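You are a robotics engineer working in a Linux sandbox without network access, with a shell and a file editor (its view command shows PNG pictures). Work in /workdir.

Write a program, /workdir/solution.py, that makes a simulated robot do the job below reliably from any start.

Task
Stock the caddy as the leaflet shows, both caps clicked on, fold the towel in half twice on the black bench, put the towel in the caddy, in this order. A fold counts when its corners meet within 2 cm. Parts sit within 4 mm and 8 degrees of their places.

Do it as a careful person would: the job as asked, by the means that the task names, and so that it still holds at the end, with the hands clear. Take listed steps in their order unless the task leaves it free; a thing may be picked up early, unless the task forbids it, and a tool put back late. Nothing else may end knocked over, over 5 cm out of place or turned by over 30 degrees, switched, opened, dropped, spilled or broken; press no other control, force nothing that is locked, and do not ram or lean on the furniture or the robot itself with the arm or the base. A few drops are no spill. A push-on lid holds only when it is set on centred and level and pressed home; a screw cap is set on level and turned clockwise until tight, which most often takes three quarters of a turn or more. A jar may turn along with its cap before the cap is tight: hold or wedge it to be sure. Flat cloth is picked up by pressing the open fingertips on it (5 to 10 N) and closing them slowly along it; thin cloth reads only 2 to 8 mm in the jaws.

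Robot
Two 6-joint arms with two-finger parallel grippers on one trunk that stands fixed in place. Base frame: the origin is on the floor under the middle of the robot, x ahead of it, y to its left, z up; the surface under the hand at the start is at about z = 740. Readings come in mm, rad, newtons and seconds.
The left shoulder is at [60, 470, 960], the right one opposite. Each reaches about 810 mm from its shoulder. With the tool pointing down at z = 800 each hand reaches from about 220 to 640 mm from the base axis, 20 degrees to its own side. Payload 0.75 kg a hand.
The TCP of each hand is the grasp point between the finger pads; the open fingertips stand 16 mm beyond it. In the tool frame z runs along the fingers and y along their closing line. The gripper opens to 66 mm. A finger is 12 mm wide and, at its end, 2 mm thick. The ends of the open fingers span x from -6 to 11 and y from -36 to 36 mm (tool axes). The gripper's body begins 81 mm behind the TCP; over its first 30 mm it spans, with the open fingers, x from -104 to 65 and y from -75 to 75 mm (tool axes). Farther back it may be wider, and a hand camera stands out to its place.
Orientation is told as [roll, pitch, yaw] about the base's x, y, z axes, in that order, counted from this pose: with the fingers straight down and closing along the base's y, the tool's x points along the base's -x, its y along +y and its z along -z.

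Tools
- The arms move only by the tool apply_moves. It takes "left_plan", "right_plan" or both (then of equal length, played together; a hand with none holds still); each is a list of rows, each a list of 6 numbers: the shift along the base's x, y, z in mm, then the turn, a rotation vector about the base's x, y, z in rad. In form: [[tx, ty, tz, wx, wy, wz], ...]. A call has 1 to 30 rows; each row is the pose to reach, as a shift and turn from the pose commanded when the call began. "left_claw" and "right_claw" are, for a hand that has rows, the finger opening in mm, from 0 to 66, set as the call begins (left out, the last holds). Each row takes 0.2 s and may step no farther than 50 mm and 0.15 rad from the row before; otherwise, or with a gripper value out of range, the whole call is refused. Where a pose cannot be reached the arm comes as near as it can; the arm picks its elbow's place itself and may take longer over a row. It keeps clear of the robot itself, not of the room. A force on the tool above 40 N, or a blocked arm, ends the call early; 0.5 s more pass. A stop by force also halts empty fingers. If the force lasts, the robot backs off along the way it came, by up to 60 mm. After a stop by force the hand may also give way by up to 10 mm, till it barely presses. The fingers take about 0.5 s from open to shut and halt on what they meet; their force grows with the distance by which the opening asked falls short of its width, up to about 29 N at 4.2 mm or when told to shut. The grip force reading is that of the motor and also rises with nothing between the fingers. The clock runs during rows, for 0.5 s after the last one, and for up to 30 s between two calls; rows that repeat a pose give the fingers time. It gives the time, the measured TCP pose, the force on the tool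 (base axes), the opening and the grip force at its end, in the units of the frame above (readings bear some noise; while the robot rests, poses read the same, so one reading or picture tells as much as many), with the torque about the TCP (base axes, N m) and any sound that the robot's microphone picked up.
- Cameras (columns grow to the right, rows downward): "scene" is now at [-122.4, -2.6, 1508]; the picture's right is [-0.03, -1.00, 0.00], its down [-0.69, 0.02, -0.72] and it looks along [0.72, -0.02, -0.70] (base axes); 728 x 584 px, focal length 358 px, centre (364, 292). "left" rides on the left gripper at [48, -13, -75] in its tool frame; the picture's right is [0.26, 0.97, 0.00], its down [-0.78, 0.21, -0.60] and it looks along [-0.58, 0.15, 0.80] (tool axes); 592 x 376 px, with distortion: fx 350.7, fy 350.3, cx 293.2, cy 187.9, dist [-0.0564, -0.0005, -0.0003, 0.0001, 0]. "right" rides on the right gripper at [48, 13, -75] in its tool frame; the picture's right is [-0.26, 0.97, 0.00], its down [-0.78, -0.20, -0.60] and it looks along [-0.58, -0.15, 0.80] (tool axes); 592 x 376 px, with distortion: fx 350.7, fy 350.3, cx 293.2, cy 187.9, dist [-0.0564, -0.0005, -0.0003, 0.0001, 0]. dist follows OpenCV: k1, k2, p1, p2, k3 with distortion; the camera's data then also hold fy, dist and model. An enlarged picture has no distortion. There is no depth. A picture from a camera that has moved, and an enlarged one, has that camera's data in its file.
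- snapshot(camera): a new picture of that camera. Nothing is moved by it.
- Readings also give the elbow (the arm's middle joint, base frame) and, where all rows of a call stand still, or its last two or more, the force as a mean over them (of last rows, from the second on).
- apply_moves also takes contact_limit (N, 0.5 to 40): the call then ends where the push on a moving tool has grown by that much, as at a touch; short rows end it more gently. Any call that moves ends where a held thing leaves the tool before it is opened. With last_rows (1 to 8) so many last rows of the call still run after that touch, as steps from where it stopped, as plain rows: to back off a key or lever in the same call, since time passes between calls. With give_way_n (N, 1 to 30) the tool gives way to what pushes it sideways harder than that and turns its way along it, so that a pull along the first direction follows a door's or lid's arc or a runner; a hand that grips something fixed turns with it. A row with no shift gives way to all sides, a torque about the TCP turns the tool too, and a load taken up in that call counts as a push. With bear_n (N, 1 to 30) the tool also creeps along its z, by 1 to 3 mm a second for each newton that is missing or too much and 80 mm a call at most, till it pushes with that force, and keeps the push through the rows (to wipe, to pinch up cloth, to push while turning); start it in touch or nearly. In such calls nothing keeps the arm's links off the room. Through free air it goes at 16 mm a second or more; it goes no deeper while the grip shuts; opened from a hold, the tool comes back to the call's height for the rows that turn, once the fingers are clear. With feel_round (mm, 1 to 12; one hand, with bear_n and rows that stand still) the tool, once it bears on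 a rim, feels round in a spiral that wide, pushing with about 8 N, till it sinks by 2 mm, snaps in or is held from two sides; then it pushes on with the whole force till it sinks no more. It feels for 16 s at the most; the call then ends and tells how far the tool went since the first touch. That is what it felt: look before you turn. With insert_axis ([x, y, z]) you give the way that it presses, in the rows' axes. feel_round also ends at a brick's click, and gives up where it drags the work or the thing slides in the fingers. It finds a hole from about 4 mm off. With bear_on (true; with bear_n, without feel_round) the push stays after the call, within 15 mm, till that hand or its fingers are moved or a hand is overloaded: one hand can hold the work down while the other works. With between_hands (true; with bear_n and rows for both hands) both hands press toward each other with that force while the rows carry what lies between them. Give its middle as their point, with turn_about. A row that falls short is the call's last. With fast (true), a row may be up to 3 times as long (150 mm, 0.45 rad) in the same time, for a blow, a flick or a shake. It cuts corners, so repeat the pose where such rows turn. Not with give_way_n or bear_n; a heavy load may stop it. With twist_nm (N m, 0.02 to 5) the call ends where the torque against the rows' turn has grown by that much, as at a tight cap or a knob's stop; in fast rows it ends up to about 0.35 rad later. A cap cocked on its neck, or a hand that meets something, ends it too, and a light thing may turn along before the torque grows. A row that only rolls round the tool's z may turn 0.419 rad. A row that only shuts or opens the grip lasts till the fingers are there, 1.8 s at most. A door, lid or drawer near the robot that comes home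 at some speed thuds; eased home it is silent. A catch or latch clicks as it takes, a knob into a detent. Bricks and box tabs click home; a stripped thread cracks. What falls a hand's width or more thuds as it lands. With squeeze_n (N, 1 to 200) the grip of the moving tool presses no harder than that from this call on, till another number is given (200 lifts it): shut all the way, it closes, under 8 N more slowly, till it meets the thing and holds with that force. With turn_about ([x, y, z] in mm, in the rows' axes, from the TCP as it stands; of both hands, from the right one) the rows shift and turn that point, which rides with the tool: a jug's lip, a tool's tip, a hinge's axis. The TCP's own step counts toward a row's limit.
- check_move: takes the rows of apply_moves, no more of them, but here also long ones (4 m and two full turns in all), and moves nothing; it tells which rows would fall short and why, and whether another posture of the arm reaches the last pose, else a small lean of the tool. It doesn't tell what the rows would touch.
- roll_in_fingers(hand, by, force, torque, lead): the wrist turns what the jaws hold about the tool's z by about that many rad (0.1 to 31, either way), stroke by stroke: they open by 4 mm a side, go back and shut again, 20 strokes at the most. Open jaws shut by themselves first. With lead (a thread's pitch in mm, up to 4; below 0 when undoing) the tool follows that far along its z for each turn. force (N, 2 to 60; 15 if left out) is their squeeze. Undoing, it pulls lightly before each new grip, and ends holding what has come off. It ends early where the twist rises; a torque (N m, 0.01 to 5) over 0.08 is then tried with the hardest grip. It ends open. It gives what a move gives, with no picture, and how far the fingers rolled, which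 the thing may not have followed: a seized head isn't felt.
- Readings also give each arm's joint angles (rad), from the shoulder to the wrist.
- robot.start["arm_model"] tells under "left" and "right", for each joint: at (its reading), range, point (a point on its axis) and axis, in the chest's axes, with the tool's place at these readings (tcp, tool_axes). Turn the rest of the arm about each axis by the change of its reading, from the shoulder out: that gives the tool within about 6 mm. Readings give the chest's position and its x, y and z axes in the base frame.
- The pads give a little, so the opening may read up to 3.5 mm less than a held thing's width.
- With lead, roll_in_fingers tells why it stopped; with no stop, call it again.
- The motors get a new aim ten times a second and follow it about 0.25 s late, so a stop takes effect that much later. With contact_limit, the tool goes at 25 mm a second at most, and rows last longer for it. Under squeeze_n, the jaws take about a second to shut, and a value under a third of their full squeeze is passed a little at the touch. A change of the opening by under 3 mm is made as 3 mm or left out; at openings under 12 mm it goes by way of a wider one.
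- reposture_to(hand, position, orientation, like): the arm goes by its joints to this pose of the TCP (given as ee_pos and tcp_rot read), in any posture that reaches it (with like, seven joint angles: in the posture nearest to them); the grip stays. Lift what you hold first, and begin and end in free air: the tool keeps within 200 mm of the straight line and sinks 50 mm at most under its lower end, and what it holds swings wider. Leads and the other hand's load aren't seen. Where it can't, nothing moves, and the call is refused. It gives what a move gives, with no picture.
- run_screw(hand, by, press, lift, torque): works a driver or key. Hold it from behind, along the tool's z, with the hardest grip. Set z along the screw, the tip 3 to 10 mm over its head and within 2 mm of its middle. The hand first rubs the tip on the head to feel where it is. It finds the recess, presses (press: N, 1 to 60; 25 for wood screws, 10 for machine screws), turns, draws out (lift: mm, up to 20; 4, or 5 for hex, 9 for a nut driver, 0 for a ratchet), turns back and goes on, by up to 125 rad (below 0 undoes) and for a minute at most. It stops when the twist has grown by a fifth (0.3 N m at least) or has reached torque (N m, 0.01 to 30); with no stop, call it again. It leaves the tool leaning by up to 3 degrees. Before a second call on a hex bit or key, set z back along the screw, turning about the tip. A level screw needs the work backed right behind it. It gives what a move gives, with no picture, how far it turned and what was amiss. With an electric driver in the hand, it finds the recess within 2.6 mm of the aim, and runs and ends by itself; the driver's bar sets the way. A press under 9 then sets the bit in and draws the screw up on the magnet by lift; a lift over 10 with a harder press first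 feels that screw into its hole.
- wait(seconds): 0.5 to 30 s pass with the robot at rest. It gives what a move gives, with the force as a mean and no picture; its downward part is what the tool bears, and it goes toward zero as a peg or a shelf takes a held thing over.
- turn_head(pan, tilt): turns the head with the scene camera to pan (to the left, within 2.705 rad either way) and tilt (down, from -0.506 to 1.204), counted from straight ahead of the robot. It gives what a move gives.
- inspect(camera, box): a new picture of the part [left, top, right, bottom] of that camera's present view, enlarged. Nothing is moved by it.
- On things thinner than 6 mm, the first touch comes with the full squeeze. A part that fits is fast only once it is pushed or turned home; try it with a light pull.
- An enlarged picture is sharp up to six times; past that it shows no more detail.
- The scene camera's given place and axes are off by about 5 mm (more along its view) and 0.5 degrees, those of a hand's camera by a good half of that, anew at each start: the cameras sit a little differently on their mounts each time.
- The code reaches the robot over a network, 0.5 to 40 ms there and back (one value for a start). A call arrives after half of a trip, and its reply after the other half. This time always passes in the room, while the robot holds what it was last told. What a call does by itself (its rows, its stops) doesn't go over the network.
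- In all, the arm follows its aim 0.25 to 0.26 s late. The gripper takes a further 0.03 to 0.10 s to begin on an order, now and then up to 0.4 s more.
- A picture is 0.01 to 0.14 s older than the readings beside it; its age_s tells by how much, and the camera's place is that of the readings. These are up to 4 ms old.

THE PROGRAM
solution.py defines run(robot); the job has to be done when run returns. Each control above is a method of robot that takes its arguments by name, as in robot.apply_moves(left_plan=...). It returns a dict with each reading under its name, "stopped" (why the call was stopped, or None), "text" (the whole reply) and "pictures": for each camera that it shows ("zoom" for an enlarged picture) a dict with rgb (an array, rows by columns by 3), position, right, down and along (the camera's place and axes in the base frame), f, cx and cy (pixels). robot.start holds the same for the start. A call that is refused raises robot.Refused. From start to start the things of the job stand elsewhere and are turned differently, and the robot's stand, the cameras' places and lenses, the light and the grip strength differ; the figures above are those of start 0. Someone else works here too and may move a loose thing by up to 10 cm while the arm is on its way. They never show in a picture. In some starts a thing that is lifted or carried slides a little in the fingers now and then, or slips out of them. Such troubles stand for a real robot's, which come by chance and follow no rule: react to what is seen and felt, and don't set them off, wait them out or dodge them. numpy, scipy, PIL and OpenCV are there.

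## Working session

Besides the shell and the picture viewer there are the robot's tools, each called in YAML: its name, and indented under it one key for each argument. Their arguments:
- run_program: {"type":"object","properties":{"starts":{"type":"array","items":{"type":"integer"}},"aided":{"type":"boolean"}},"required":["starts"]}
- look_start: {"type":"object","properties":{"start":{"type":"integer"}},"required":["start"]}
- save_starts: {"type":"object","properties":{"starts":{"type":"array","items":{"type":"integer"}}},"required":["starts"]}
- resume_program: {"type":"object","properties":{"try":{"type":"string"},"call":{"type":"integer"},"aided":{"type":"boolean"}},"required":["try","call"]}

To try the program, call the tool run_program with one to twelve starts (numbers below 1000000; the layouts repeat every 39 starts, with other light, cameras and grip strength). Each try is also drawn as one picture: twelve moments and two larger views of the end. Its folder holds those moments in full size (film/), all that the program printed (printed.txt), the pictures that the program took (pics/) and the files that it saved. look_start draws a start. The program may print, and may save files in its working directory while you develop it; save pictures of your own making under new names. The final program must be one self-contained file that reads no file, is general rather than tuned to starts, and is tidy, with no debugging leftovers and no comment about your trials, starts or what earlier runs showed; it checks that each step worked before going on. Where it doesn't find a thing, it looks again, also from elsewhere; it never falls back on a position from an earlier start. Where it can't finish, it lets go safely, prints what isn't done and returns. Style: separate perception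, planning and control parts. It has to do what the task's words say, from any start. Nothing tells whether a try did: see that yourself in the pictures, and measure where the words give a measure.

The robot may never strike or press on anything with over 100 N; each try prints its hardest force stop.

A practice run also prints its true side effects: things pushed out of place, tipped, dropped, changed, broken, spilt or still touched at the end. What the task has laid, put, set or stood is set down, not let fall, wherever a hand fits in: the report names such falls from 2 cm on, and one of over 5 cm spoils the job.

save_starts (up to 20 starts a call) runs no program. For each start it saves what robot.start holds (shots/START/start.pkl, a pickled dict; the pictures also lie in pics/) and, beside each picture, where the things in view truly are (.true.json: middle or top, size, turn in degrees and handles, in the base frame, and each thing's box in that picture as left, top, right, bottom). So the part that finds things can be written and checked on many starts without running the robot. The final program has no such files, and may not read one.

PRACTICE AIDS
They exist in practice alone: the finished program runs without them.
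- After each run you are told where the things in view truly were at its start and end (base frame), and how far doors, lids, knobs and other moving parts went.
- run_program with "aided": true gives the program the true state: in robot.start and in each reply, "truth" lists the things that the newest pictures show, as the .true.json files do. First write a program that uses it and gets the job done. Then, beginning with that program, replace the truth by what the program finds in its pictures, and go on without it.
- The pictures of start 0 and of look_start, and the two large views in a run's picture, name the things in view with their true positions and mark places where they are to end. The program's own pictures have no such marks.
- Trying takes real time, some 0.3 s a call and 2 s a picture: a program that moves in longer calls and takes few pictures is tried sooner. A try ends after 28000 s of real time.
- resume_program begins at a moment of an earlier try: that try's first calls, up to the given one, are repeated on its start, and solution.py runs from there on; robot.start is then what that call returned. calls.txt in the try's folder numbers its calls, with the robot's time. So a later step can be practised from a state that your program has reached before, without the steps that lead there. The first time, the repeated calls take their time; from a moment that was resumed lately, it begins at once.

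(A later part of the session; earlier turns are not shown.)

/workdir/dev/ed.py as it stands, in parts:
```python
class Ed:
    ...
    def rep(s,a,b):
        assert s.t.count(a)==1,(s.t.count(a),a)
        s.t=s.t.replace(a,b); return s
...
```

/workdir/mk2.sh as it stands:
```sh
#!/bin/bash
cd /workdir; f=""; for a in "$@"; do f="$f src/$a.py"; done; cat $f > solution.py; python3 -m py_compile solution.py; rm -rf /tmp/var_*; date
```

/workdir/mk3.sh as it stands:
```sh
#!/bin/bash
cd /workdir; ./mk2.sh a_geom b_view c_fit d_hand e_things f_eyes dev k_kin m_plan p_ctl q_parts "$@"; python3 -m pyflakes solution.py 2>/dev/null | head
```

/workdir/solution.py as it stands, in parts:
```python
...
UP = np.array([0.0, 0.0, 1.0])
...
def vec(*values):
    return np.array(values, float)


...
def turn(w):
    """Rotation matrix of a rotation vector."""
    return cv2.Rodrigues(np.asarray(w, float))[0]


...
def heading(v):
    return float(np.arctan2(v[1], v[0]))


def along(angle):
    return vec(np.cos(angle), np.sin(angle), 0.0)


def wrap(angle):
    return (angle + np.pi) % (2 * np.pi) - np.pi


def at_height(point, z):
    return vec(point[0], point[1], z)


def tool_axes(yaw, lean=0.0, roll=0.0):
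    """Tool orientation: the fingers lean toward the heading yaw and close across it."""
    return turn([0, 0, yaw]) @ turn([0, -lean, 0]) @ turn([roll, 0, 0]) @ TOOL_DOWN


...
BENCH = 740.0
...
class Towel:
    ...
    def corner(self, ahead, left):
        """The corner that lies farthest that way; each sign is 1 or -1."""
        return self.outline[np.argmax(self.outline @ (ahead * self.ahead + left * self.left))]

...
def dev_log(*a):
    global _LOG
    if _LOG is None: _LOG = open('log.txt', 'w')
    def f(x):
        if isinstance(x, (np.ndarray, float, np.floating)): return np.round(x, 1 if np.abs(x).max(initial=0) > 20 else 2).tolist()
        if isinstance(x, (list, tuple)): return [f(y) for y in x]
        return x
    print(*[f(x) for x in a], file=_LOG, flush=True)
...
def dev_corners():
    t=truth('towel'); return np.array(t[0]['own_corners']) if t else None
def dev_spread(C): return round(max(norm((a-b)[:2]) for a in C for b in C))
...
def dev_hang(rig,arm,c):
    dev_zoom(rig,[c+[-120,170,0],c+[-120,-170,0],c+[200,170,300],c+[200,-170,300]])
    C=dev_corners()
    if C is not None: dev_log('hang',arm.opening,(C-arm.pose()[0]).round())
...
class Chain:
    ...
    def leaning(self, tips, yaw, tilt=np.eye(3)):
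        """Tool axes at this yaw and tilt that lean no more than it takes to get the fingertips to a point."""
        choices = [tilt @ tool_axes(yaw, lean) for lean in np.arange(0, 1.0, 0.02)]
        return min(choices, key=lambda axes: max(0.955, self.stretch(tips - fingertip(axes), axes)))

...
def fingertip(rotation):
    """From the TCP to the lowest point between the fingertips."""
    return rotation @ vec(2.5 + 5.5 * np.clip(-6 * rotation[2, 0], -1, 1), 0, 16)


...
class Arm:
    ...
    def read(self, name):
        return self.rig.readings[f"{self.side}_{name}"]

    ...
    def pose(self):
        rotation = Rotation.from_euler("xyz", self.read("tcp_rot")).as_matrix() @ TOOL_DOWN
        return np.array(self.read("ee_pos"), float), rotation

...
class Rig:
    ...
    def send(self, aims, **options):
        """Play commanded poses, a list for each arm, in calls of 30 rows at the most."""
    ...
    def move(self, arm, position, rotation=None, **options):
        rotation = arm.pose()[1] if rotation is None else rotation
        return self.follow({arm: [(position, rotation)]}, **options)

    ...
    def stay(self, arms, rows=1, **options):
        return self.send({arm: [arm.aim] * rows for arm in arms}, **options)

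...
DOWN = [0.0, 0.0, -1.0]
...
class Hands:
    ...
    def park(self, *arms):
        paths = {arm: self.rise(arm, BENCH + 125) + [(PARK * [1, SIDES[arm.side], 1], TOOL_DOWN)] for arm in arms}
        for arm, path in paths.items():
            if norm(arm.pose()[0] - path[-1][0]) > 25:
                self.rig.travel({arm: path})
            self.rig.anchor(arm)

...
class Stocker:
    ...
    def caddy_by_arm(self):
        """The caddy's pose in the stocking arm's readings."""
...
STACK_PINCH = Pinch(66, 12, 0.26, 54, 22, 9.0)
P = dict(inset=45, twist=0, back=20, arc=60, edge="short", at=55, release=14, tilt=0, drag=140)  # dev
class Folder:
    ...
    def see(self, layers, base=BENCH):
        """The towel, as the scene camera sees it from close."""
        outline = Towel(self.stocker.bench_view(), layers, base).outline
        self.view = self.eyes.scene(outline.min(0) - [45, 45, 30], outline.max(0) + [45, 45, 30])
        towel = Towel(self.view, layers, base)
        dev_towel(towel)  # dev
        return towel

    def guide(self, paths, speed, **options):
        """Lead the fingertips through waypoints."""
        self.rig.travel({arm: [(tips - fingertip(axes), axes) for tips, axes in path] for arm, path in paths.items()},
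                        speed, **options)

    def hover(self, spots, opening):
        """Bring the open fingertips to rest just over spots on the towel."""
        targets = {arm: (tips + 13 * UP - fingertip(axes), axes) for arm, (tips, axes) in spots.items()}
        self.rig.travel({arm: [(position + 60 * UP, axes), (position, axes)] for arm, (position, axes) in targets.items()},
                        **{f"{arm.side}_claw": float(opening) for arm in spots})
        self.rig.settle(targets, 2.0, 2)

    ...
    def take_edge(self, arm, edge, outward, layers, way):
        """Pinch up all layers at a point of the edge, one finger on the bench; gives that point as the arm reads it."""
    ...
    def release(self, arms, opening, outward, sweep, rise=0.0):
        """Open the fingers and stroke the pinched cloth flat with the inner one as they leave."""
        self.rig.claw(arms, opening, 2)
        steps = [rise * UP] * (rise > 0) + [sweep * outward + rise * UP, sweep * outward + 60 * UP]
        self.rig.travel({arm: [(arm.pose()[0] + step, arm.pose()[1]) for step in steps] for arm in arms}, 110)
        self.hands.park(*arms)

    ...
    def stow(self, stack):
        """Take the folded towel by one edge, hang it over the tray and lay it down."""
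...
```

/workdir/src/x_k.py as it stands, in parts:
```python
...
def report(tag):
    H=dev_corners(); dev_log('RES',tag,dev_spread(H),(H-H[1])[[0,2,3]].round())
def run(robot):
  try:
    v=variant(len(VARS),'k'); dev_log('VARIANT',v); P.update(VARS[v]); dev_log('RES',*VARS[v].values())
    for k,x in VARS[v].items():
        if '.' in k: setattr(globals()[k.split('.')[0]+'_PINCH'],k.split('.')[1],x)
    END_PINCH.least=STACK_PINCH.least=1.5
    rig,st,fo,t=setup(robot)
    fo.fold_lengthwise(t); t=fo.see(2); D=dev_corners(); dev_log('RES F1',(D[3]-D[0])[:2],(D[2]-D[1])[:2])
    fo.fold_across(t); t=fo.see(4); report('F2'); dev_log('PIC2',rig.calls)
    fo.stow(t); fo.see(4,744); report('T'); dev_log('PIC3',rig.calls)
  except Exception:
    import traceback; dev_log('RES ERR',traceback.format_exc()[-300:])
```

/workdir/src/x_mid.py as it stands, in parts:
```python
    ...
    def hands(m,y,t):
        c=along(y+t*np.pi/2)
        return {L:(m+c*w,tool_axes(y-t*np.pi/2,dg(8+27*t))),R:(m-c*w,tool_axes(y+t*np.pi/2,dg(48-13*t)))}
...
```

```bash
cd /workdir && cat src/q_parts.py src/x_p.py
```

```text
DOWN = [0.0, 0.0, -1.0]
PARK = vec(340, 480, 1030)
HAND_SLACK = (0.04, 8, 6)


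class Held:
    """A part in the jaws: its kind, its pose in the tool frame, and how much too high the arm read it."""

    def __init__(self, kind, pose, bias):
        self.kind, self.pose, self.bias = kind, pose, bias

    def tcp(self, foot, rotation):
        return foot - rotation @ self.pose.origin

    def upright(self, rotation):
        """These tool axes, tilted so that the part stands upright."""
        return turn_between(rotation @ self.pose.axes[:, 2], UP) @ rotation


class Hands:
    """Taking parts up and setting them down, guided by the hand cameras."""

    def __init__(self, rig, eyes):
        self.rig, self.eyes = rig, eyes

    def rise(self, arm, level):
        """Waypoints that lift the fingertips to a level, if they are below it."""
        position, rotation = arm.pose()
        short = level - (position + fingertip(rotation))[2]
        if short <= 0:
            return []
        position = position + short * UP
        slack = max(0.0, arm.chain.stretch(position, rotation) - 0.96) * arm.chain.length
        return [(position - slack * along(arm.chain.outward(position)), rotation)]

    def park(self, *arms):
        paths = {arm: self.rise(arm, BENCH + 125) + [(PARK * [1, SIDES[arm.side], 1], TOOL_DOWN)] for arm in arms}
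        for arm, path in paths.items():
            if norm(arm.pose()[0] - path[-1][0]) > 25:
                self.rig.travel({arm: path})
            self.rig.anchor(arm)

    def go_over(self, arm, position, rotation, level, **options):
        """Go to a pose from above, the fingertips at this level or higher on the way."""
        over = at_height(position, max(position[2], level - fingertip(rotation)[2]))
        self.rig.travel({arm: self.rise(arm, level) + [(over, rotation), (position, rotation)]}, **options)

    def choose(self, arm, grasps, foot):
        """The first grasp that the robot can take up without meeting itself."""
        for grasp in grasps[:12]:
            poses = [(grasp.tcp(foot, rise), grasp.rotation) for rise in (grasp.hover, 0)]
            if foot[0] > STAND_FRONT + 130 or self.rig.can_reach(arm, poses):
                return grasp
        raise Failure("there is no clear way to grip it")

    def look(self, arm, bare):
        """The hand camera's view; for a part on the bare bench, without the towel, which may hide some of it."""
        view = self.eyes.hand(arm)
        if bare:
            hide_towel(view)
        return view

    def sight(self, arm, kind, foot, bare):
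        sighting = fit_part(self.look(arm, bare), kind, Pose(foot), (20, 20, 4), HAND_SLACK)
        dev_part("sight", arm, sighting, foot)  # dev
        if not sighting.sure:
            raise Failure(f"the {kind.name} is not where it was")
        return sighting.foot

    def find_below(self, arm, kind, foot, bare):
        """The foot of the part nearest to where it is expected."""
        view = self.look(arm, bare)
        guesses = [foot] + [other.foot for other in find_parts(view, kind, lambda point: foot[2])]
        for guess in sorted(guesses, key=lambda guess: norm(guess - foot)):
            sighting = fit_part(view, kind, Pose(guess), (24, 24, 4), HAND_SLACK)
            dev_part("below", arm, sighting, foot)  # dev
            if sighting.sure and norm(sighting.foot - foot) < 130:
                return at_height(sighting.foot, foot[2] + np.clip(sighting.foot[2] - foot[2], -3, 3))
        raise Failure(f"the {kind.name} is not where it was")

    def reach_for(self, arm, part, plan, level):
        """Bring the open hand to rest just over a part, following it if it is moved."""
        kind, seen, foot = part.kind, part.foot, arm.offset(part.foot)
        for _ in range(5):
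            planned = foot
            grasp = self.choose(arm, plan(seen, foot), foot)
            dev_log("grasp", arm.side, kind.name, seen, "yaw", grasp.yaw, "lean", grasp.lean, "shift", grasp.shift)  # dev
            self.go_over(arm, grasp.tcp(foot, grasp.hover), grasp.rotation, level, **{f"{arm.side}_claw": grasp.opening})
            foot = self.find_below(arm, kind, foot, part.on_bench)
            for _ in range(6):
                if norm(foot - planned) > 32 or grasp.stretch(arm.chain, foot) > FULL_STRETCH + 0.002:
                    break
                self.rig.travel({arm: [(grasp.tcp(foot, grasp.near), grasp.rotation)]}, 120)
                self.rig.settle({arm: (grasp.tcp(foot, grasp.near), grasp.rotation)}, 2.5, 2)
                before, foot = foot, self.find_below(arm, kind, foot, part.on_bench)
                if norm((foot - before)[:2]) < 3.5:
                    return grasp, foot
            if norm(foot - planned) > 32:
                seen = seen + (foot - planned) * [1, 1, 0]
        raise Failure(f"the {kind.name} does not keep still")

    def grip(self, arm, part, plan, level):
        """Shut the fingers on a part; plan(foot as seen, foot as read) gives the grasps to choose from."""
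        kind = part.kind
        grasp, foot = self.reach_for(arm, part, plan, level)
        for _ in range(3):
            self.rig.travel({arm: [(grasp.tcp(foot), grasp.rotation)]}, 80)
            self.rig.settle({arm: (grasp.tcp(foot), grasp.rotation)}, 2.0, 1)
            self.rig.relax(arm)
            foot = self.sight(arm, kind, foot, part.on_bench)
            miss = grasp.tcp(foot) - arm.pose()[0]
            dev_log("miss", miss)  # dev
            if norm(miss) > 14:
                raise Failure(f"the {kind.name} moved away from the fingers")
            if norm(miss[:2]) < 3 and abs(miss[2]) < 2:
                break
        if abs(grasp.lean) < 0.35 and part.by_scene:
            arm.offset.learn(part.foot, foot)
        self.rig.claw([arm], 0, squeeze_n=200)
        if not -9 < arm.opening - kind.width < 4:
            self.rig.claw([arm], grasp.opening)
            raise Failure(f"the fingers did not close on the {kind.name}")
        in_hand = Pose(*arm.pose()).inverse() @ Pose(foot)
        arm.held = Held(kind, in_hand.shifted([0, -in_hand(kind.tips * UP)[1], 0]), foot[2] - part.foot[2])
        return grasp

    def check_hold(self, arm, view):
        """See how the part now sits in the jaws."""
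        held = arm.held
        if arm.opening < held.kind.width - 12:
            raise Failure(f"the {held.kind.name} slipped from the fingers")
        sighting = fit_part(view, held.kind, view.tool @ held.pose, (8, 2, 10), (0.06, 4, 4))
        dev_held(arm, view, sighting)  # dev
        if sighting.sure:
            held.pose = view.tool.inverse() @ sighting.pose
        return view.tool @ held.pose

    def carry(self, arm, goal, rotation, obstacles):
        """Lift the held part and carry it, as low as may be, to over a goal."""
        held, tool = arm.held, Pose(*arm.pose())
        foot = tool(held.pose.origin)
        level = plan_carry(held.kind, (foot, tool), (goal, Pose(held.tcp(goal, rotation), rotation)), obstacles)
        dev_log("carry at", level - BENCH)  # dev
        self.rig.travel({arm: [(held.tcp(at_height(foot, level), tool.axes), tool.axes),
                               (held.tcp(at_height(goal, level), rotation), rotation)]}, 180)

    def set_down(self, arm, spot, rotation):
        """Stand the held part on the spot below, without pressing on it, and let go; gives where it stands."""
        held = arm.held
        self.check_hold(arm, self.eyes.hand(arm))
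        if (Pose(*arm.pose()) @ held.pose).tilt > 0.12:
            rotation = held.upright(rotation)
        level = spot[2] + held.bias + np.median([1.0] + arm.sinking)
        for rise, speed in ((held.kind.gap + 7, 100), (held.kind.gap, 40)):
            self.rig.travel({arm: [(held.tcp(at_height(spot, level + rise), rotation), rotation)]}, speed)
        self.rig.relax(arm)
        dev_log("drop from", dev_near(held.kind, spot), arm.sinking)  # dev
        stood = self.let_go(arm)
        if stood is not None:
            arm.sinking.append(stood[2] - spot[2] - held.bias)
        return stood

    def let_go(self, arm, skew=np.eye(3)):
        """Open the fingers, centre them about the part and draw them off it; gives where it stands."""
        held, arm.held = arm.held, None
        kind = held.kind
        position, rotation = arm.pose()
        guess = Pose(position + skew @ rotation @ held.pose.origin)
        self.rig.claw([arm], min(66, kind.width + 16))
        view = self.eyes.hand(arm, skew)
        sighting = fit_part(view, kind, guess, (8, 8, 6), HAND_SLACK)
        dev_part("let go", arm, sighting, guess.origin)  # dev
        foot = sighting.foot if sighting.sure else guess.origin
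        position = view.tool.origin + view.tool.axes[:, 1] * view.tool.inverse()(foot + kind.tips * UP)[1]
        back = rotation[:, 2] / rotation[2, 2] * 0.5 + UP * 0.5
        clear = foot[2] + kind.solid.height + 12 - (position + fingertip(rotation))[2]
        self.rig.travel({arm: [(position + 2 * UP, rotation), (position + max(clear, 15) * back, rotation)]}, 80)
        self.rig.anchor(arm)
        return foot if sighting.sure else None


class Stocker:
    """Fills the caddy's seats."""

    def __init__(self, rig, eyes, hands):
        self.rig, self.eyes, self.hands = rig, eyes, hands
        self.filled, self.tried, self.clicked = [], set(), set()
        self.caddy = self.towel = self.arm = self.helper = None
        self.parts = []
        self.skew = None
        self.caddy_read = self.caddy_then = None

    # ---- looking over the bench

    def bench_view(self):
        return self.eyes.scene(vec(STAND_FRONT, -600, BENCH), vec(860, 600, BENCH + 60))

    def find_caddy(self, view):
        """The caddy's pose as the scene camera sees it."""
        guesses = guess_caddy(view)
        if guesses:
            close = self.eyes.around(guesses[0](38 * along(0)), 190, 100)
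            guesses = guess_caddy(close) + [self.caddy] * (self.caddy is not None)
            best = max((fit_caddy(close, self.filled, guess, THICK_PEG / 4, 24, (0.002, 0.06, 10, 0.1))
                        for guess in guesses), key=lambda sighting: sighting.quality, default=None)
            dev_caddy("scene caddy", best)  # dev
            if best and best.quality > 0.5:
                return best.pose
        raise Failure("the caddy is not to be seen")

    def ground(self, point):
        """The height that a part at this point stands on; None where no part can be."""
        x, y, _ = self.caddy.inverse()(point)
        if min(arm.chain.least_lean(point) for arm in self.rig.arms.values()) > 1.15 or point[0] < STAND_FRONT:
            return None
        if abs(x) < TRAY_HALF[0] and abs(y) < TRAY_HALF[1]:
            return BENCH + TRAY_FLOOR
        if 0 < x < 200 and abs(y) < 108:
            return BENCH + RIM
        if x > 270 and abs(y) < 300:
            return None
        return self.towel.top if self.towel.depth(point) > 20 else BENCH

    def hide_filled(self, view, caddy):
        for seat in self.filled:
            hide_part(view, seat.kind, Pose(caddy(seat.foot)))

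    def survey(self):
        """Find the caddy, the towel and the loose parts."""
        self.hands.park(*self.rig.arms.values())
        view = self.bench_view()
        self.towel, self.caddy = Towel(view), self.find_caddy(view)
        self.arm, self.helper = sorted(self.rig.arms.values(), key=lambda arm: norm(arm.chain.shoulder - self.caddy.origin))
        self.hide_filled(view, self.caddy)
        wanted = [seat.kind for seat in LEAFLET if seat not in self.filled]
        self.candidates = {kind: find_parts(view, kind, self.ground) for kind in set(wanted)}
        self.parts = [part for kind, found in self.candidates.items() for part in found[:wanted.count(kind)]]
        dev_log("survey", *[x for p in self.parts for x in (p.kind.name, p.foot, p.quality)])  # dev

    def pick_out(self, kind):
        """The part of this kind to take next, seen from close; and that view."""
        likely = sorted((part for part in self.parts if part.kind is kind), key=lambda part: self.arm.chain.least_lean(part.foot))
        for rough in likely + [other for other in self.candidates[kind][:5] if other not in likely]:
            view = self.eyes.around(rough.foot, 85)
            part = fit_part(view, kind, rough.pose, (10, 10, 0), (0.01, 8, 0.1))
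            dev_part("scene", None, part, rough.foot)  # dev
            if not part.sure and -30 < self.towel.depth(part.foot) < 25:
                bare = copy.deepcopy(view)
                hide_towel(bare)
                part = fit_part(bare, kind, rough.pose, (10, 10, 0), (0.01, 8, 0.1))
                dev_part("scene, bare", None, part, rough.foot)  # dev
            if part.sure or part.quality > 0.35:
                self.parts = [other for other in self.parts if other is not rough]
                return part, view
        part = self.search(kind)
        return part, self.eyes.around(part.foot, 85)

    def search(self, kind):
        """Look over the bench for a part with the hand cameras."""
        for arm in (self.helper, self.arm):
            for x, y in ((270, 420), (290, 190), (470, 420), (450, 170), (600, 330)):
                position = vec(x, y * SIDES[arm.side], BENCH + 230)
                rotation = tool_axes(arm.chain.outward(position), max(0.0, arm.chain.least_lean(position)))
                self.hands.go_over(arm, position, rotation, BENCH + 200, **{f"{arm.side}_claw": 66.0})
                view = self.eyes.hand(arm)
                self.hide_filled(view, self.caddy_by_arm())
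                for part in find_parts(view, kind, self.ground):
                    dev_part("search", arm, part, part.foot)  # dev
                    if part.quality > 0.5:
                        self.hands.park(arm)
                        part.pose, part.by_scene = part.pose.shifted(part.foot - arm.offset(part.foot)), False
                        return part
            self.hands.park(arm)
        raise Failure(f"the {kind.name} is not to be seen")

    def obstacles(self):
        obstacles = Obstacles()
        obstacles.add_caddy(self.caddy)
        for part in self.parts:
            obstacles.add_part(part.kind, part.foot)
        return obstacles

    def planner(self, arm, kind, onward, towel, shifts=(0.0,)):
        def plan(seen, foot):
            obstacles = self.obstacles()
            if seen[2] < towel.top - 3:
                obstacles.add_towel(towel, seen)
            obstacles.shift(foot - seen)
            return plan_grasps(arm.chain, kind, foot, obstacles, onward, shifts)
        return plan

    # ---- bringing a part within reach

    def is_covered(self, part, view):
        """Whether the towel's edge lies on a part."""
        if not part.on_bench or part.kind.solid.height > 30 or self.towel.depth(part.foot) < -45:
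            return False
        top = part.foot + edge_ring(part.kind.solid.height * UP, part.kind.solid.radius - 4, 36)[:, :3]
        return view.sample(towel_tint(view), view.project(top)[:, None]).sum() > 1.5

    def uncover(self, part, view):
        """Draw a part out from under the towel's edge."""
        arm = min(self.rig.arms.values(), key=lambda arm: arm.chain.least_lean(part.foot))
        edge = Towel(view, base=part.foot[2] + part.kind.solid.height)
        plan = self.planner(arm, part.kind, lambda lean: 0.0, edge, (0, -7, 7, -12, 12, -16, 16, -20, 20))
        obstacles, solid = self.obstacles(), part.kind.solid
        ways = [along(angle) for angle in np.radians(np.arange(0, 360, 15))]
        way = max(ways, key=lambda way: min(-self.towel.depth(part.foot + 55 * way) - solid.radius,
                                            obstacles.clearance(part_points(part.kind, part.foot + 55 * way))))
        free = min(ways, key=lambda way: edge.depth(part.foot + solid.radius * way))
        grasp, foot = self.hands.reach_for(arm, part, plan, BENCH + 76)
        over = foot + (7 if solid.core else 10) * free + (solid.height + 10) * UP - fingertip(grasp.rotation)
        down = over - (20 if solid.core else 14) * UP
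        self.rig.travel({arm: [(over + 8 * UP, grasp.rotation)]}, 60, **{f"{arm.side}_claw": 0.0})
        self.rig.settle({arm: (over, grasp.rotation)})
        self.rig.travel({arm: [(down, grasp.rotation), (down + (55 + solid.core / 2) * way, grasp.rotation)]}, 40)
        self.hands.park(arm)

    def pass_on(self, part):
        """The far hand stands the part on the towel, where the other one can take it."""
        arm = self.helper
        onward = Relay(arm, self.arm, self.towel, self.obstacles()).cost
        grasp = self.hands.grip(arm, part, self.planner(arm, part.kind, onward, self.towel), BENCH + 76)
        relay = Relay(arm, self.arm, self.towel, self.obstacles())
        spot = relay.spot(grasp.lean)
        goal = at_height(arm.offset(spot), spot[2])
        rotation = tool_axes(arm.chain.outward(goal), grasp.lean)
        dev_log("relay", goal, "lean", grasp.lean)  # dev
        self.hands.carry(arm, goal, rotation, self.obstacles())
        stood = self.hands.set_down(arm, goal, rotation)
        self.hands.park(arm)
        if stood is not None and abs(grasp.lean) < 0.35:
            seen = fit_part(self.eyes.around(spot, 85), part.kind, Pose(spot), (24, 24, 0), (0.01, 8, 0.1))
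            dev_part("scene", None, seen, spot)  # dev
            if seen.sure:
                arm.offset.learn(seen.foot, stood)

    # ---- putting a part on its seat

    def inspect(self):
        """Look at the caddy with the empty hand, to learn how that hand is turned and where it reads the caddy."""
        arm = self.arm
        guess = self.caddy_by_arm()
        for back, height in ((70, 148), (45, 175), (100, 165)):
            position = guess(at_height(THICK_PEG - [back, 0, 0], height))
            rotation = tool_axes(arm.chain.outward(position), max(0.1, arm.chain.least_lean(position)))
            self.hands.go_over(arm, position, rotation, BENCH + 125, **{f"{arm.side}_claw": 66.0})
            view = self.eyes.hand(arm)
            sighting = refit_caddy(view, self.filled, guess)
            dev_caddy("hand caddy", sighting, guess)  # dev
            if sighting.share > 0.72:
                break
        else:
            raise Failure("the hand camera does not make out the caddy")
        self.skew = turn(heading(self.caddy.axes[:, 0]) * UP) @ sighting.pose.axes.T
        self.caddy_read, self.caddy_then = sighting.pose.turned(self.skew, view.tool.origin), self.caddy
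        arm.offset.learn(self.caddy.origin, self.caddy_read.origin)
        dev_log("skew", np.degrees(turn_of(self.skew)), "caddy", self.caddy_read.origin)  # dev
        self.hands.park(arm)

    def track_caddy(self):
        """Follow the caddy with the scene camera, past the hand."""
        view = self.eyes.around(self.caddy(38 * along(0)), 230, 100)
        for span in (12, 110):
            sighting = fit_caddy(view, self.filled, self.caddy, THICK_PEG / 4, span, (0.002, 0.05, 10, 0.1))
            dev_caddy("track", sighting)  # dev
            if sighting.share > 0.58 and sighting.contrast > 0.65:
                self.caddy = sighting.pose
                return

    def caddy_by_arm(self):
        """The caddy's pose in the stocking arm's readings."""
        if self.caddy_read is None:
            return Pose(self.arm.offset(self.caddy.origin), self.caddy.axes)
        shift = self.caddy(THICK_PEG) - self.caddy_then(THICK_PEG)
        swing = wrap(heading(self.caddy.axes[:, 0]) - heading(self.caddy_then.axes[:, 0]))
        if norm(shift[:2]) < 2 and abs(swing) < 0.015:
            return self.caddy_read
        return self.caddy_read.turned(turn(swing * UP), self.caddy_read(THICK_PEG)).shifted(shift * [1, 1, 0])

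    def aim_at(self, seat, caddy, height, rotation):
        """The pose, as the arm reads it, that holds the part upright at this height over its seat."""
        rotation = self.arm.held.upright(rotation)
        return self.arm.held.tcp(caddy(at_height(seat.foot, height)), rotation), self.skew.T @ rotation

    def line_up(self, seat, rotation):
        """Bring the held part over its seat by the hand camera; gives the caddy's pose."""
        arm, caddy = self.arm, self.caddy_by_arm()
        for attempt in range(4):
            target = self.aim_at(seat, caddy, seat.top + 7, rotation)
            self.rig.travel({arm: [target]}, 100)
            self.rig.settle({arm: target}, 1.0, 3)
            view = self.eyes.hand(arm, self.skew)
            part = self.hands.check_hold(arm, view)
            hide_part(view, seat.kind, part)
            sighting = fit_caddy(view, self.filled, caddy, at_height(seat.foot, seat.top), 8, (0.004, 0.02, 4, 1.5))
            dev_caddy("above", sighting, caddy)  # dev
            if sighting.share > 0.72:
                caddy = sighting.pose
            miss = caddy.inverse()(part.origin) - seat.foot
            dev_log("line up miss", miss, "tilt", np.degrees(part.tilt)); dev_true(seat)  # dev
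            if norm(miss[:2]) < 1.3 and part.tilt < 0.04:
                break
        return caddy

    def lower(self, seat, caddy, rotation):
        """Slide the part down onto its seat, feeling for the way where it catches; tells whether it got there."""
        arm = self.arm
        for height in sorted({max(seat.foot[2] - 1, seat.top - depth) for depth in (9, 17, 99)}, reverse=True):
            position, axes = self.aim_at(seat, caddy, height, rotation)
            if position[2] > arm.pose()[0][2]:
                continue
            self.rig.move(arm, position, axes, speed=50)
            lag = arm.pose()[0] - position
            dev_log("lower", height, "lag", lag)  # dev
            if lag[2] > 5.5:
                before = arm.pose()[0]
                self.rig.stay([arm], 4, bear_n=8, insert_axis=DOWN, feel_round=5)
                if before[2] - arm.pose()[0][2] < 1.5:
                    return False
                caddy = caddy.shifted((arm.pose()[0] - position) * [1, 1, 0])
        return True

    def click_on(self, seat, caddy, rotation):
        """Set a cap on its stud and press it home; tells whether it clicked."""
        said = self.rig.move(self.arm, *self.aim_at(seat, caddy, seat.top, rotation), speed=40)["text"]
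        for force, width in ((16, 5), (24, 4)):
            if "snap" not in said:
                height = self.arm.pose()[0][2]
                said = self.rig.stay([self.arm], 4, bear_n=force, insert_axis=DOWN, feel_round=width)["text"]
                if self.arm.pose()[0][2] > height - 2:
                    break
        if "snap" in said:
            self.clicked.add(seat)
        return seat in self.clicked

    def press_home(self, seat):
        """Press a cap that lies on its stud with the shut fingers."""
        arm = self.arm
        top = self.caddy_by_arm()(seat.foot + CAP.solid.height * UP)
        rotation = tool_axes(arm.chain.outward(top), max(0.0, arm.chain.least_lean(top + 30 * UP)))
        over = top - fingertip(rotation) + 10 * UP
        self.hands.go_over(arm, over, rotation, BENCH + 135, **{f"{arm.side}_claw": 0.0})
        self.rig.settle({arm: (over, rotation)})
        self.rig.stay([arm], 12, bear_n=22, insert_axis=DOWN)
        self.hands.park(arm)

    def put_in(self, seat, part):
        arm = self.arm
        place = self.caddy(at_height(seat.foot, seat.top + 15))
        least = max(arm.chain.least_lean(place), arm.chain.least_lean(self.caddy(seat.foot) + 15 * UP)) + 0.06
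        plan = self.planner(arm, seat.kind, lambda lean: 0.0 if lean >= least else np.inf, self.towel)
        grasp = self.hands.grip(arm, part, plan, BENCH + (76 if part.foot[1] * SIDES[arm.side] < 150 else 125))
        rotation = tool_axes(arm.chain.outward(place), grasp.lean)
        before = self.caddy_by_arm()(at_height(seat.foot - [85, 0, 0], RIM))
        self.hands.carry(arm, before, rotation, self.obstacles())
        self.hands.check_hold(arm, self.eyes.hand(arm))
        self.track_caddy()
        before = self.caddy_by_arm()(at_height(seat.foot - [70, 0, 0], seat.top + 16))
        self.rig.travel({arm: [(arm.held.tcp(before, rotation), rotation),
                               self.aim_at(seat, self.caddy_by_arm(), seat.top + 16, rotation)]}, 150)
        self.tried.add(seat)
        for _ in range(3):
            if (self.click_on if seat.kind is CAP else self.lower)(seat, self.line_up(seat, rotation), rotation):
                break
            position, axes = arm.pose()
            self.rig.travel({arm: [(at_height(position, self.aim_at(seat, self.caddy_by_arm(), seat.top + 16, rotation)[0][2]), axes)]}, 60)
            self.rig.anchor(arm)
            self.track_caddy()
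        else:
            raise Failure(f"the {seat.kind.name} does not go on")
        self.hands.let_go(arm, self.skew)
        dev_true(seat)  # dev

    def is_seated(self, seat):
        foot = self.caddy(seat.foot)
        sighting = fit_part(self.eyes.around(foot, 70, 80), seat.kind, Pose(foot), (2, 2, 10), (0.03, 1.5, 4))
        miss = sighting.foot - foot
        dev_log("RES seated", seat.kind.name[:3], miss, np.degrees(sighting.pose.tilt), sighting.share, sighting.contrast)  # dev
        return sighting.quality > 0.2 and norm(miss[:2]) < 6 and abs(miss[2]) < 6

    def put_aside(self, arm):
        """Stand a part that is still held where it can be taken again."""
        if arm.opening < arm.held.kind.width - 12:
            arm.held = None
            return
        position, rotation = arm.pose()
        lean = float(np.arccos(-rotation[2, 2]))
        if arm is self.arm and norm((position - self.caddy(THICK_PEG))[:2]) < 160:
            spot = self.caddy(vec(20, 0, TRAY_FLOOR))
            self.caddy_read = None
        else:
            spot = Relay(arm, self.arm, self.towel, self.obstacles()).spot(lean)
        goal = at_height(arm.offset(spot), spot[2])
        rotation = tool_axes(arm.chain.outward(goal), lean)
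        self.hands.carry(arm, goal, rotation, self.obstacles())
        self.hands.set_down(arm, goal, rotation)

    def advance(self, seat):
        """One step toward filling a seat."""
        self.survey()
        if self.caddy_read is None:
            self.inspect()
        if seat in self.tried and self.is_seated(seat):
            if seat.kind is CAP and seat not in self.clicked:
                self.press_home(seat)
                self.clicked.add(seat)
            else:
                self.filled.append(seat)
            return
        self.clicked.discard(seat)
        part, view = self.pick_out(seat.kind)
        if self.is_covered(part, view):
            self.uncover(part, view)
        elif self.arm.chain.least_lean(part.foot + 10 * UP) > 0.55:
            self.pass_on(part)
        else:
            self.put_in(seat, part)
def run(robot):
  try:
    rig=Rig(robot); eyes=Eyes(rig); hands=Hands(rig,eyes); st=Stocker(rig,eyes,hands)
    for a in rig.arms.values(): rig.anchor(a)
    st.survey(); dev_leaflet(rig)
    for a in rig.arms.values():
        p=st.towel.middle+st.towel.left*SIDES[a.side]*90-st.towel.ahead*60+130*UP
        rig.travel({a:[(p,tool_axes(a.chain.outward(p)*.5,max(0,a.chain.least_lean(p)+.1)))]}); eyes.hand(a); hands.park(a)
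    fails=0
    for seat in LEAFLET:
        for k in range(9):
            if seat in st.filled or fails>5: break
            try: st.advance(seat)
            except Failure as e:
                fails+=1; dev_log('RES FAIL',rig.calls,seat.kind.name[:3],str(e)[:70]); dev_zoom(rig,[[200,550,740],[200,-550,740],[800,550,800],[800,-550,800]])
                for a in rig.arms.values():
                    if a.held: st.put_aside(a)
                    if a.opening<15: rig.claw([a],50)
    st.survey(); dev_log('RES done',len(st.filled),rig.readings['time_s'],st.towel.length,st.towel.width)
  except Exception:
    import traceback; dev_log('RES ERR',traceback.format_exc()[-700:])
```

```bash
cd /workdir && cat dev/ed.py dev/res.sh && python3 - <<'E'
import sys; sys.path.insert(0,'dev')
from ed import Ed
with Ed('r_cloth') as e:
    e.rep('P = dict(inset=45, twist=0, back=20, arc=60, edge="short", at=55, release=14, tilt=0, drag=140)','P = dict(inset=66, twist=3, back=3, side=8, arc=60, edge="short", at=55, release=14, tilt=0, drag=0, stroke=40, open=48, rise=0)')
    e.rep('(way.reach + P["back"]) * left, BENCH + 30)','(way.reach + P["back"]) * left + P["side"] * ahead, BENCH + 30)')
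    s=e.text if hasattr(e,'text') else None
E
cat > src/x_j.py <<'E'
def lay(fo,arm,way,end,drawn,depth=200):
    position,axes=arm.pose(); tips=position+fingertip(axes); out=fo.out
    yaw=heading(drawn)+np.pi/2; swing=turn(wrap(heading(drawn)-heading(out))*UP)
    yaw+=np.pi*(np.cos(yaw-heading(swing@-axes[:,0]))<0)
    laying=turn(np.radians(P['tilt'])*np.cross(UP,drawn))@tool_axes(yaw)
    hang=depth-way.reach+30
    path=[(end-drawn*(hang-25+P['drag'])*(1-s)+(hang-P['release']+14)*(1-min(1,s*(1+P['drag']/150)))**1.25*UP,laying) for s in np.linspace(0,1,14)]
    lifted=[tips-out*0.25*hang+0.55*hang*UP,tips-out*0.3*hang+(hang+30)*UP]
    fo.guide({arm:[(at,arm.chain.leaning(at,heading(-axes[:,0]))) for at in lifted]+[(at_height(path[0][0],BENCH+hang+70),laying)]},110)
    dev_hang(fo.rig,arm,at_height(end-drawn*100,740)); dev_log('PICH',fo.rig.calls)
    fo.guide({arm:path},80)
    fo.release([arm],P['open'],drawn,P['stroke'],P['rise'])
def rep2(tag,out):
    H=dev_corners(); R=np.array([np.cross(UP,out),out,UP]); R[0]*=-1
    dev_log('RES',tag,dev_spread(H),((H-H[1])@R.T)[[0,2,3],:2].round())
def job(rig,st,fo,t):
    way=STACK_PINCH
    if P['mode']=='L':
        arm=rig.left; fo.out=out=t.left
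        edge=t.edge(t.corner(1,1)-P['at']*t.ahead,out)
        e=fo.take_edge(arm,arm.offset(edge),out,4,way)
        lay(fo,arm,way,at_height(e-out*(way.reach-25),BENCH+P['release']+4),out)
        t=fo.see(4); rep2('T',out); dev_log('PIC3',rig.calls)
    else:
        arm=rig.left; c=at_height(arm.offset(t.middle+P.get('off',0)*t.left),t.top); ax=arm.chain.leaning(c,-np.pi/2-.3)
        fo.hover({arm:(c,ax)},P.get('po',60)); fo.guide({arm:[(c,ax)]},60); pr=dict(bear_n=P['pn'],insert_axis=DOWN)
        rig.stay([arm],5,**pr); p,r=arm.aim; tp=fingertip(r)
        rig.send({arm:[(p+tp-turn(s*np.pi/2*UP)@tp+s*vec(0,-10,0),turn(s*np.pi/2*UP)@r) for s in np.linspace(0,1,25)[1:]]},**pr)
        rig.move(arm,arm.pose()[0]+40*UP); fo.hands.park(arm); t=fo.see(4); rep2('TW',-along(0)); dev_log('PICW',rig.calls)
        arm=rig.right; fo.out=out=-t.ahead
        edge=t.edge(t.corner(-1,-1)+P['at']*t.left,out)
        fo.take_edge(arm,arm.offset(edge),out,4,way); tray=st.caddy_by_arm(); d=-tray.axes[:,0]
        lay(fo,arm,way,at_height(tray.origin+d*(100-way.reach+20),BENCH+4+P['release']+4),d)
        t=fo.see(4,744); rep2('T',d); dev_log('PIC3',rig.calls)
E
python3 - <<'E'
s=open('/workdir/src/x_k.py').read()
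s=s.replace("fo.stow(t); fo.see(4,744); report('T'); dev_log('PIC3',rig.calls)","job(rig,st,fo,t)")
s=s.replace("dev_log('RES',tag,dev_spread(H),(H-H[1])[[0,2,3]].round())","dev_log('RES',tag,dev_spread(H),(H-H[1])[[0,2,3],:2].round())")
open('/workdir/src/x_k.py','w').write(s)
E
cat > src/x_v.py <<'E'
F=[dict(inset=66,twist=3),dict(inset=80,twist=0),dict(inset=72,twist=8)]
L=dict(mode='L',at=75); W=dict(mode='W',at=75)
S=[L,{**L,'STACK.sweep':0},{**L,'STACK.reach':60,'STACK.force':18},{**L,'STACK.tilt':0,'STACK.sweep':0},
   {**L,'tilt':25},{**L,'drag':40,'stroke':15},{**L,'at':60},{**L,'STACK.reach':44,'STACK.opening':56},
   {**W,'pn':5},{**W,'pn':10},{**W,'pn':5,'po':66,'tilt':20},{**W,'pn':3,'po':40}]
VARS=[{**F[i%3],**s} for i,s in enumerate(S)]
E
./mk3.sh r_cloth x_v x_j x_k; rm -rf /tmp/var_k; grep -n "back\"\]" solution.py
```

```text
class Ed:
    def __init__(s,name): s.f=f'/workdir/src/{name}.py'; s.t=open(s.f).read()
    def rep(s,a,b):
        assert s.t.count(a)==1,(s.t.count(a),a)
        s.t=s.t.replace(a,b); return s
    def between(s,a,b,new):
        i=s.t.index(a); j=s.t.index(b,i+1) if b else len(s.t); s.t=s.t[:i]+new+s.t[j:]; return s
    def __enter__(s): return s
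    def __exit__(s,t,*a):
        if t is None: open(s.f,'w').write(s.t)
#!/bin/bash
# usage: res.sh runprefix [pattern]
cd /workdir/runs; for d in ${1}_*; do echo "$(grep -h VARIANT $d/log.txt | awk '{printf "%02d",$2}') $d $(grep -hE "^(${2:-RES})" $d/log.txt | sed 's/RES//; s/\.0\b//g; s/, /,/g' | tr '\n' '|')"; done | sort
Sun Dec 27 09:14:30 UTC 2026
1802:        start, end = position + fingertip(axes), at_height(goal + moved + (way.reach + P["back"]) * left + P["side"] * ahead, BENCH + 30)
```

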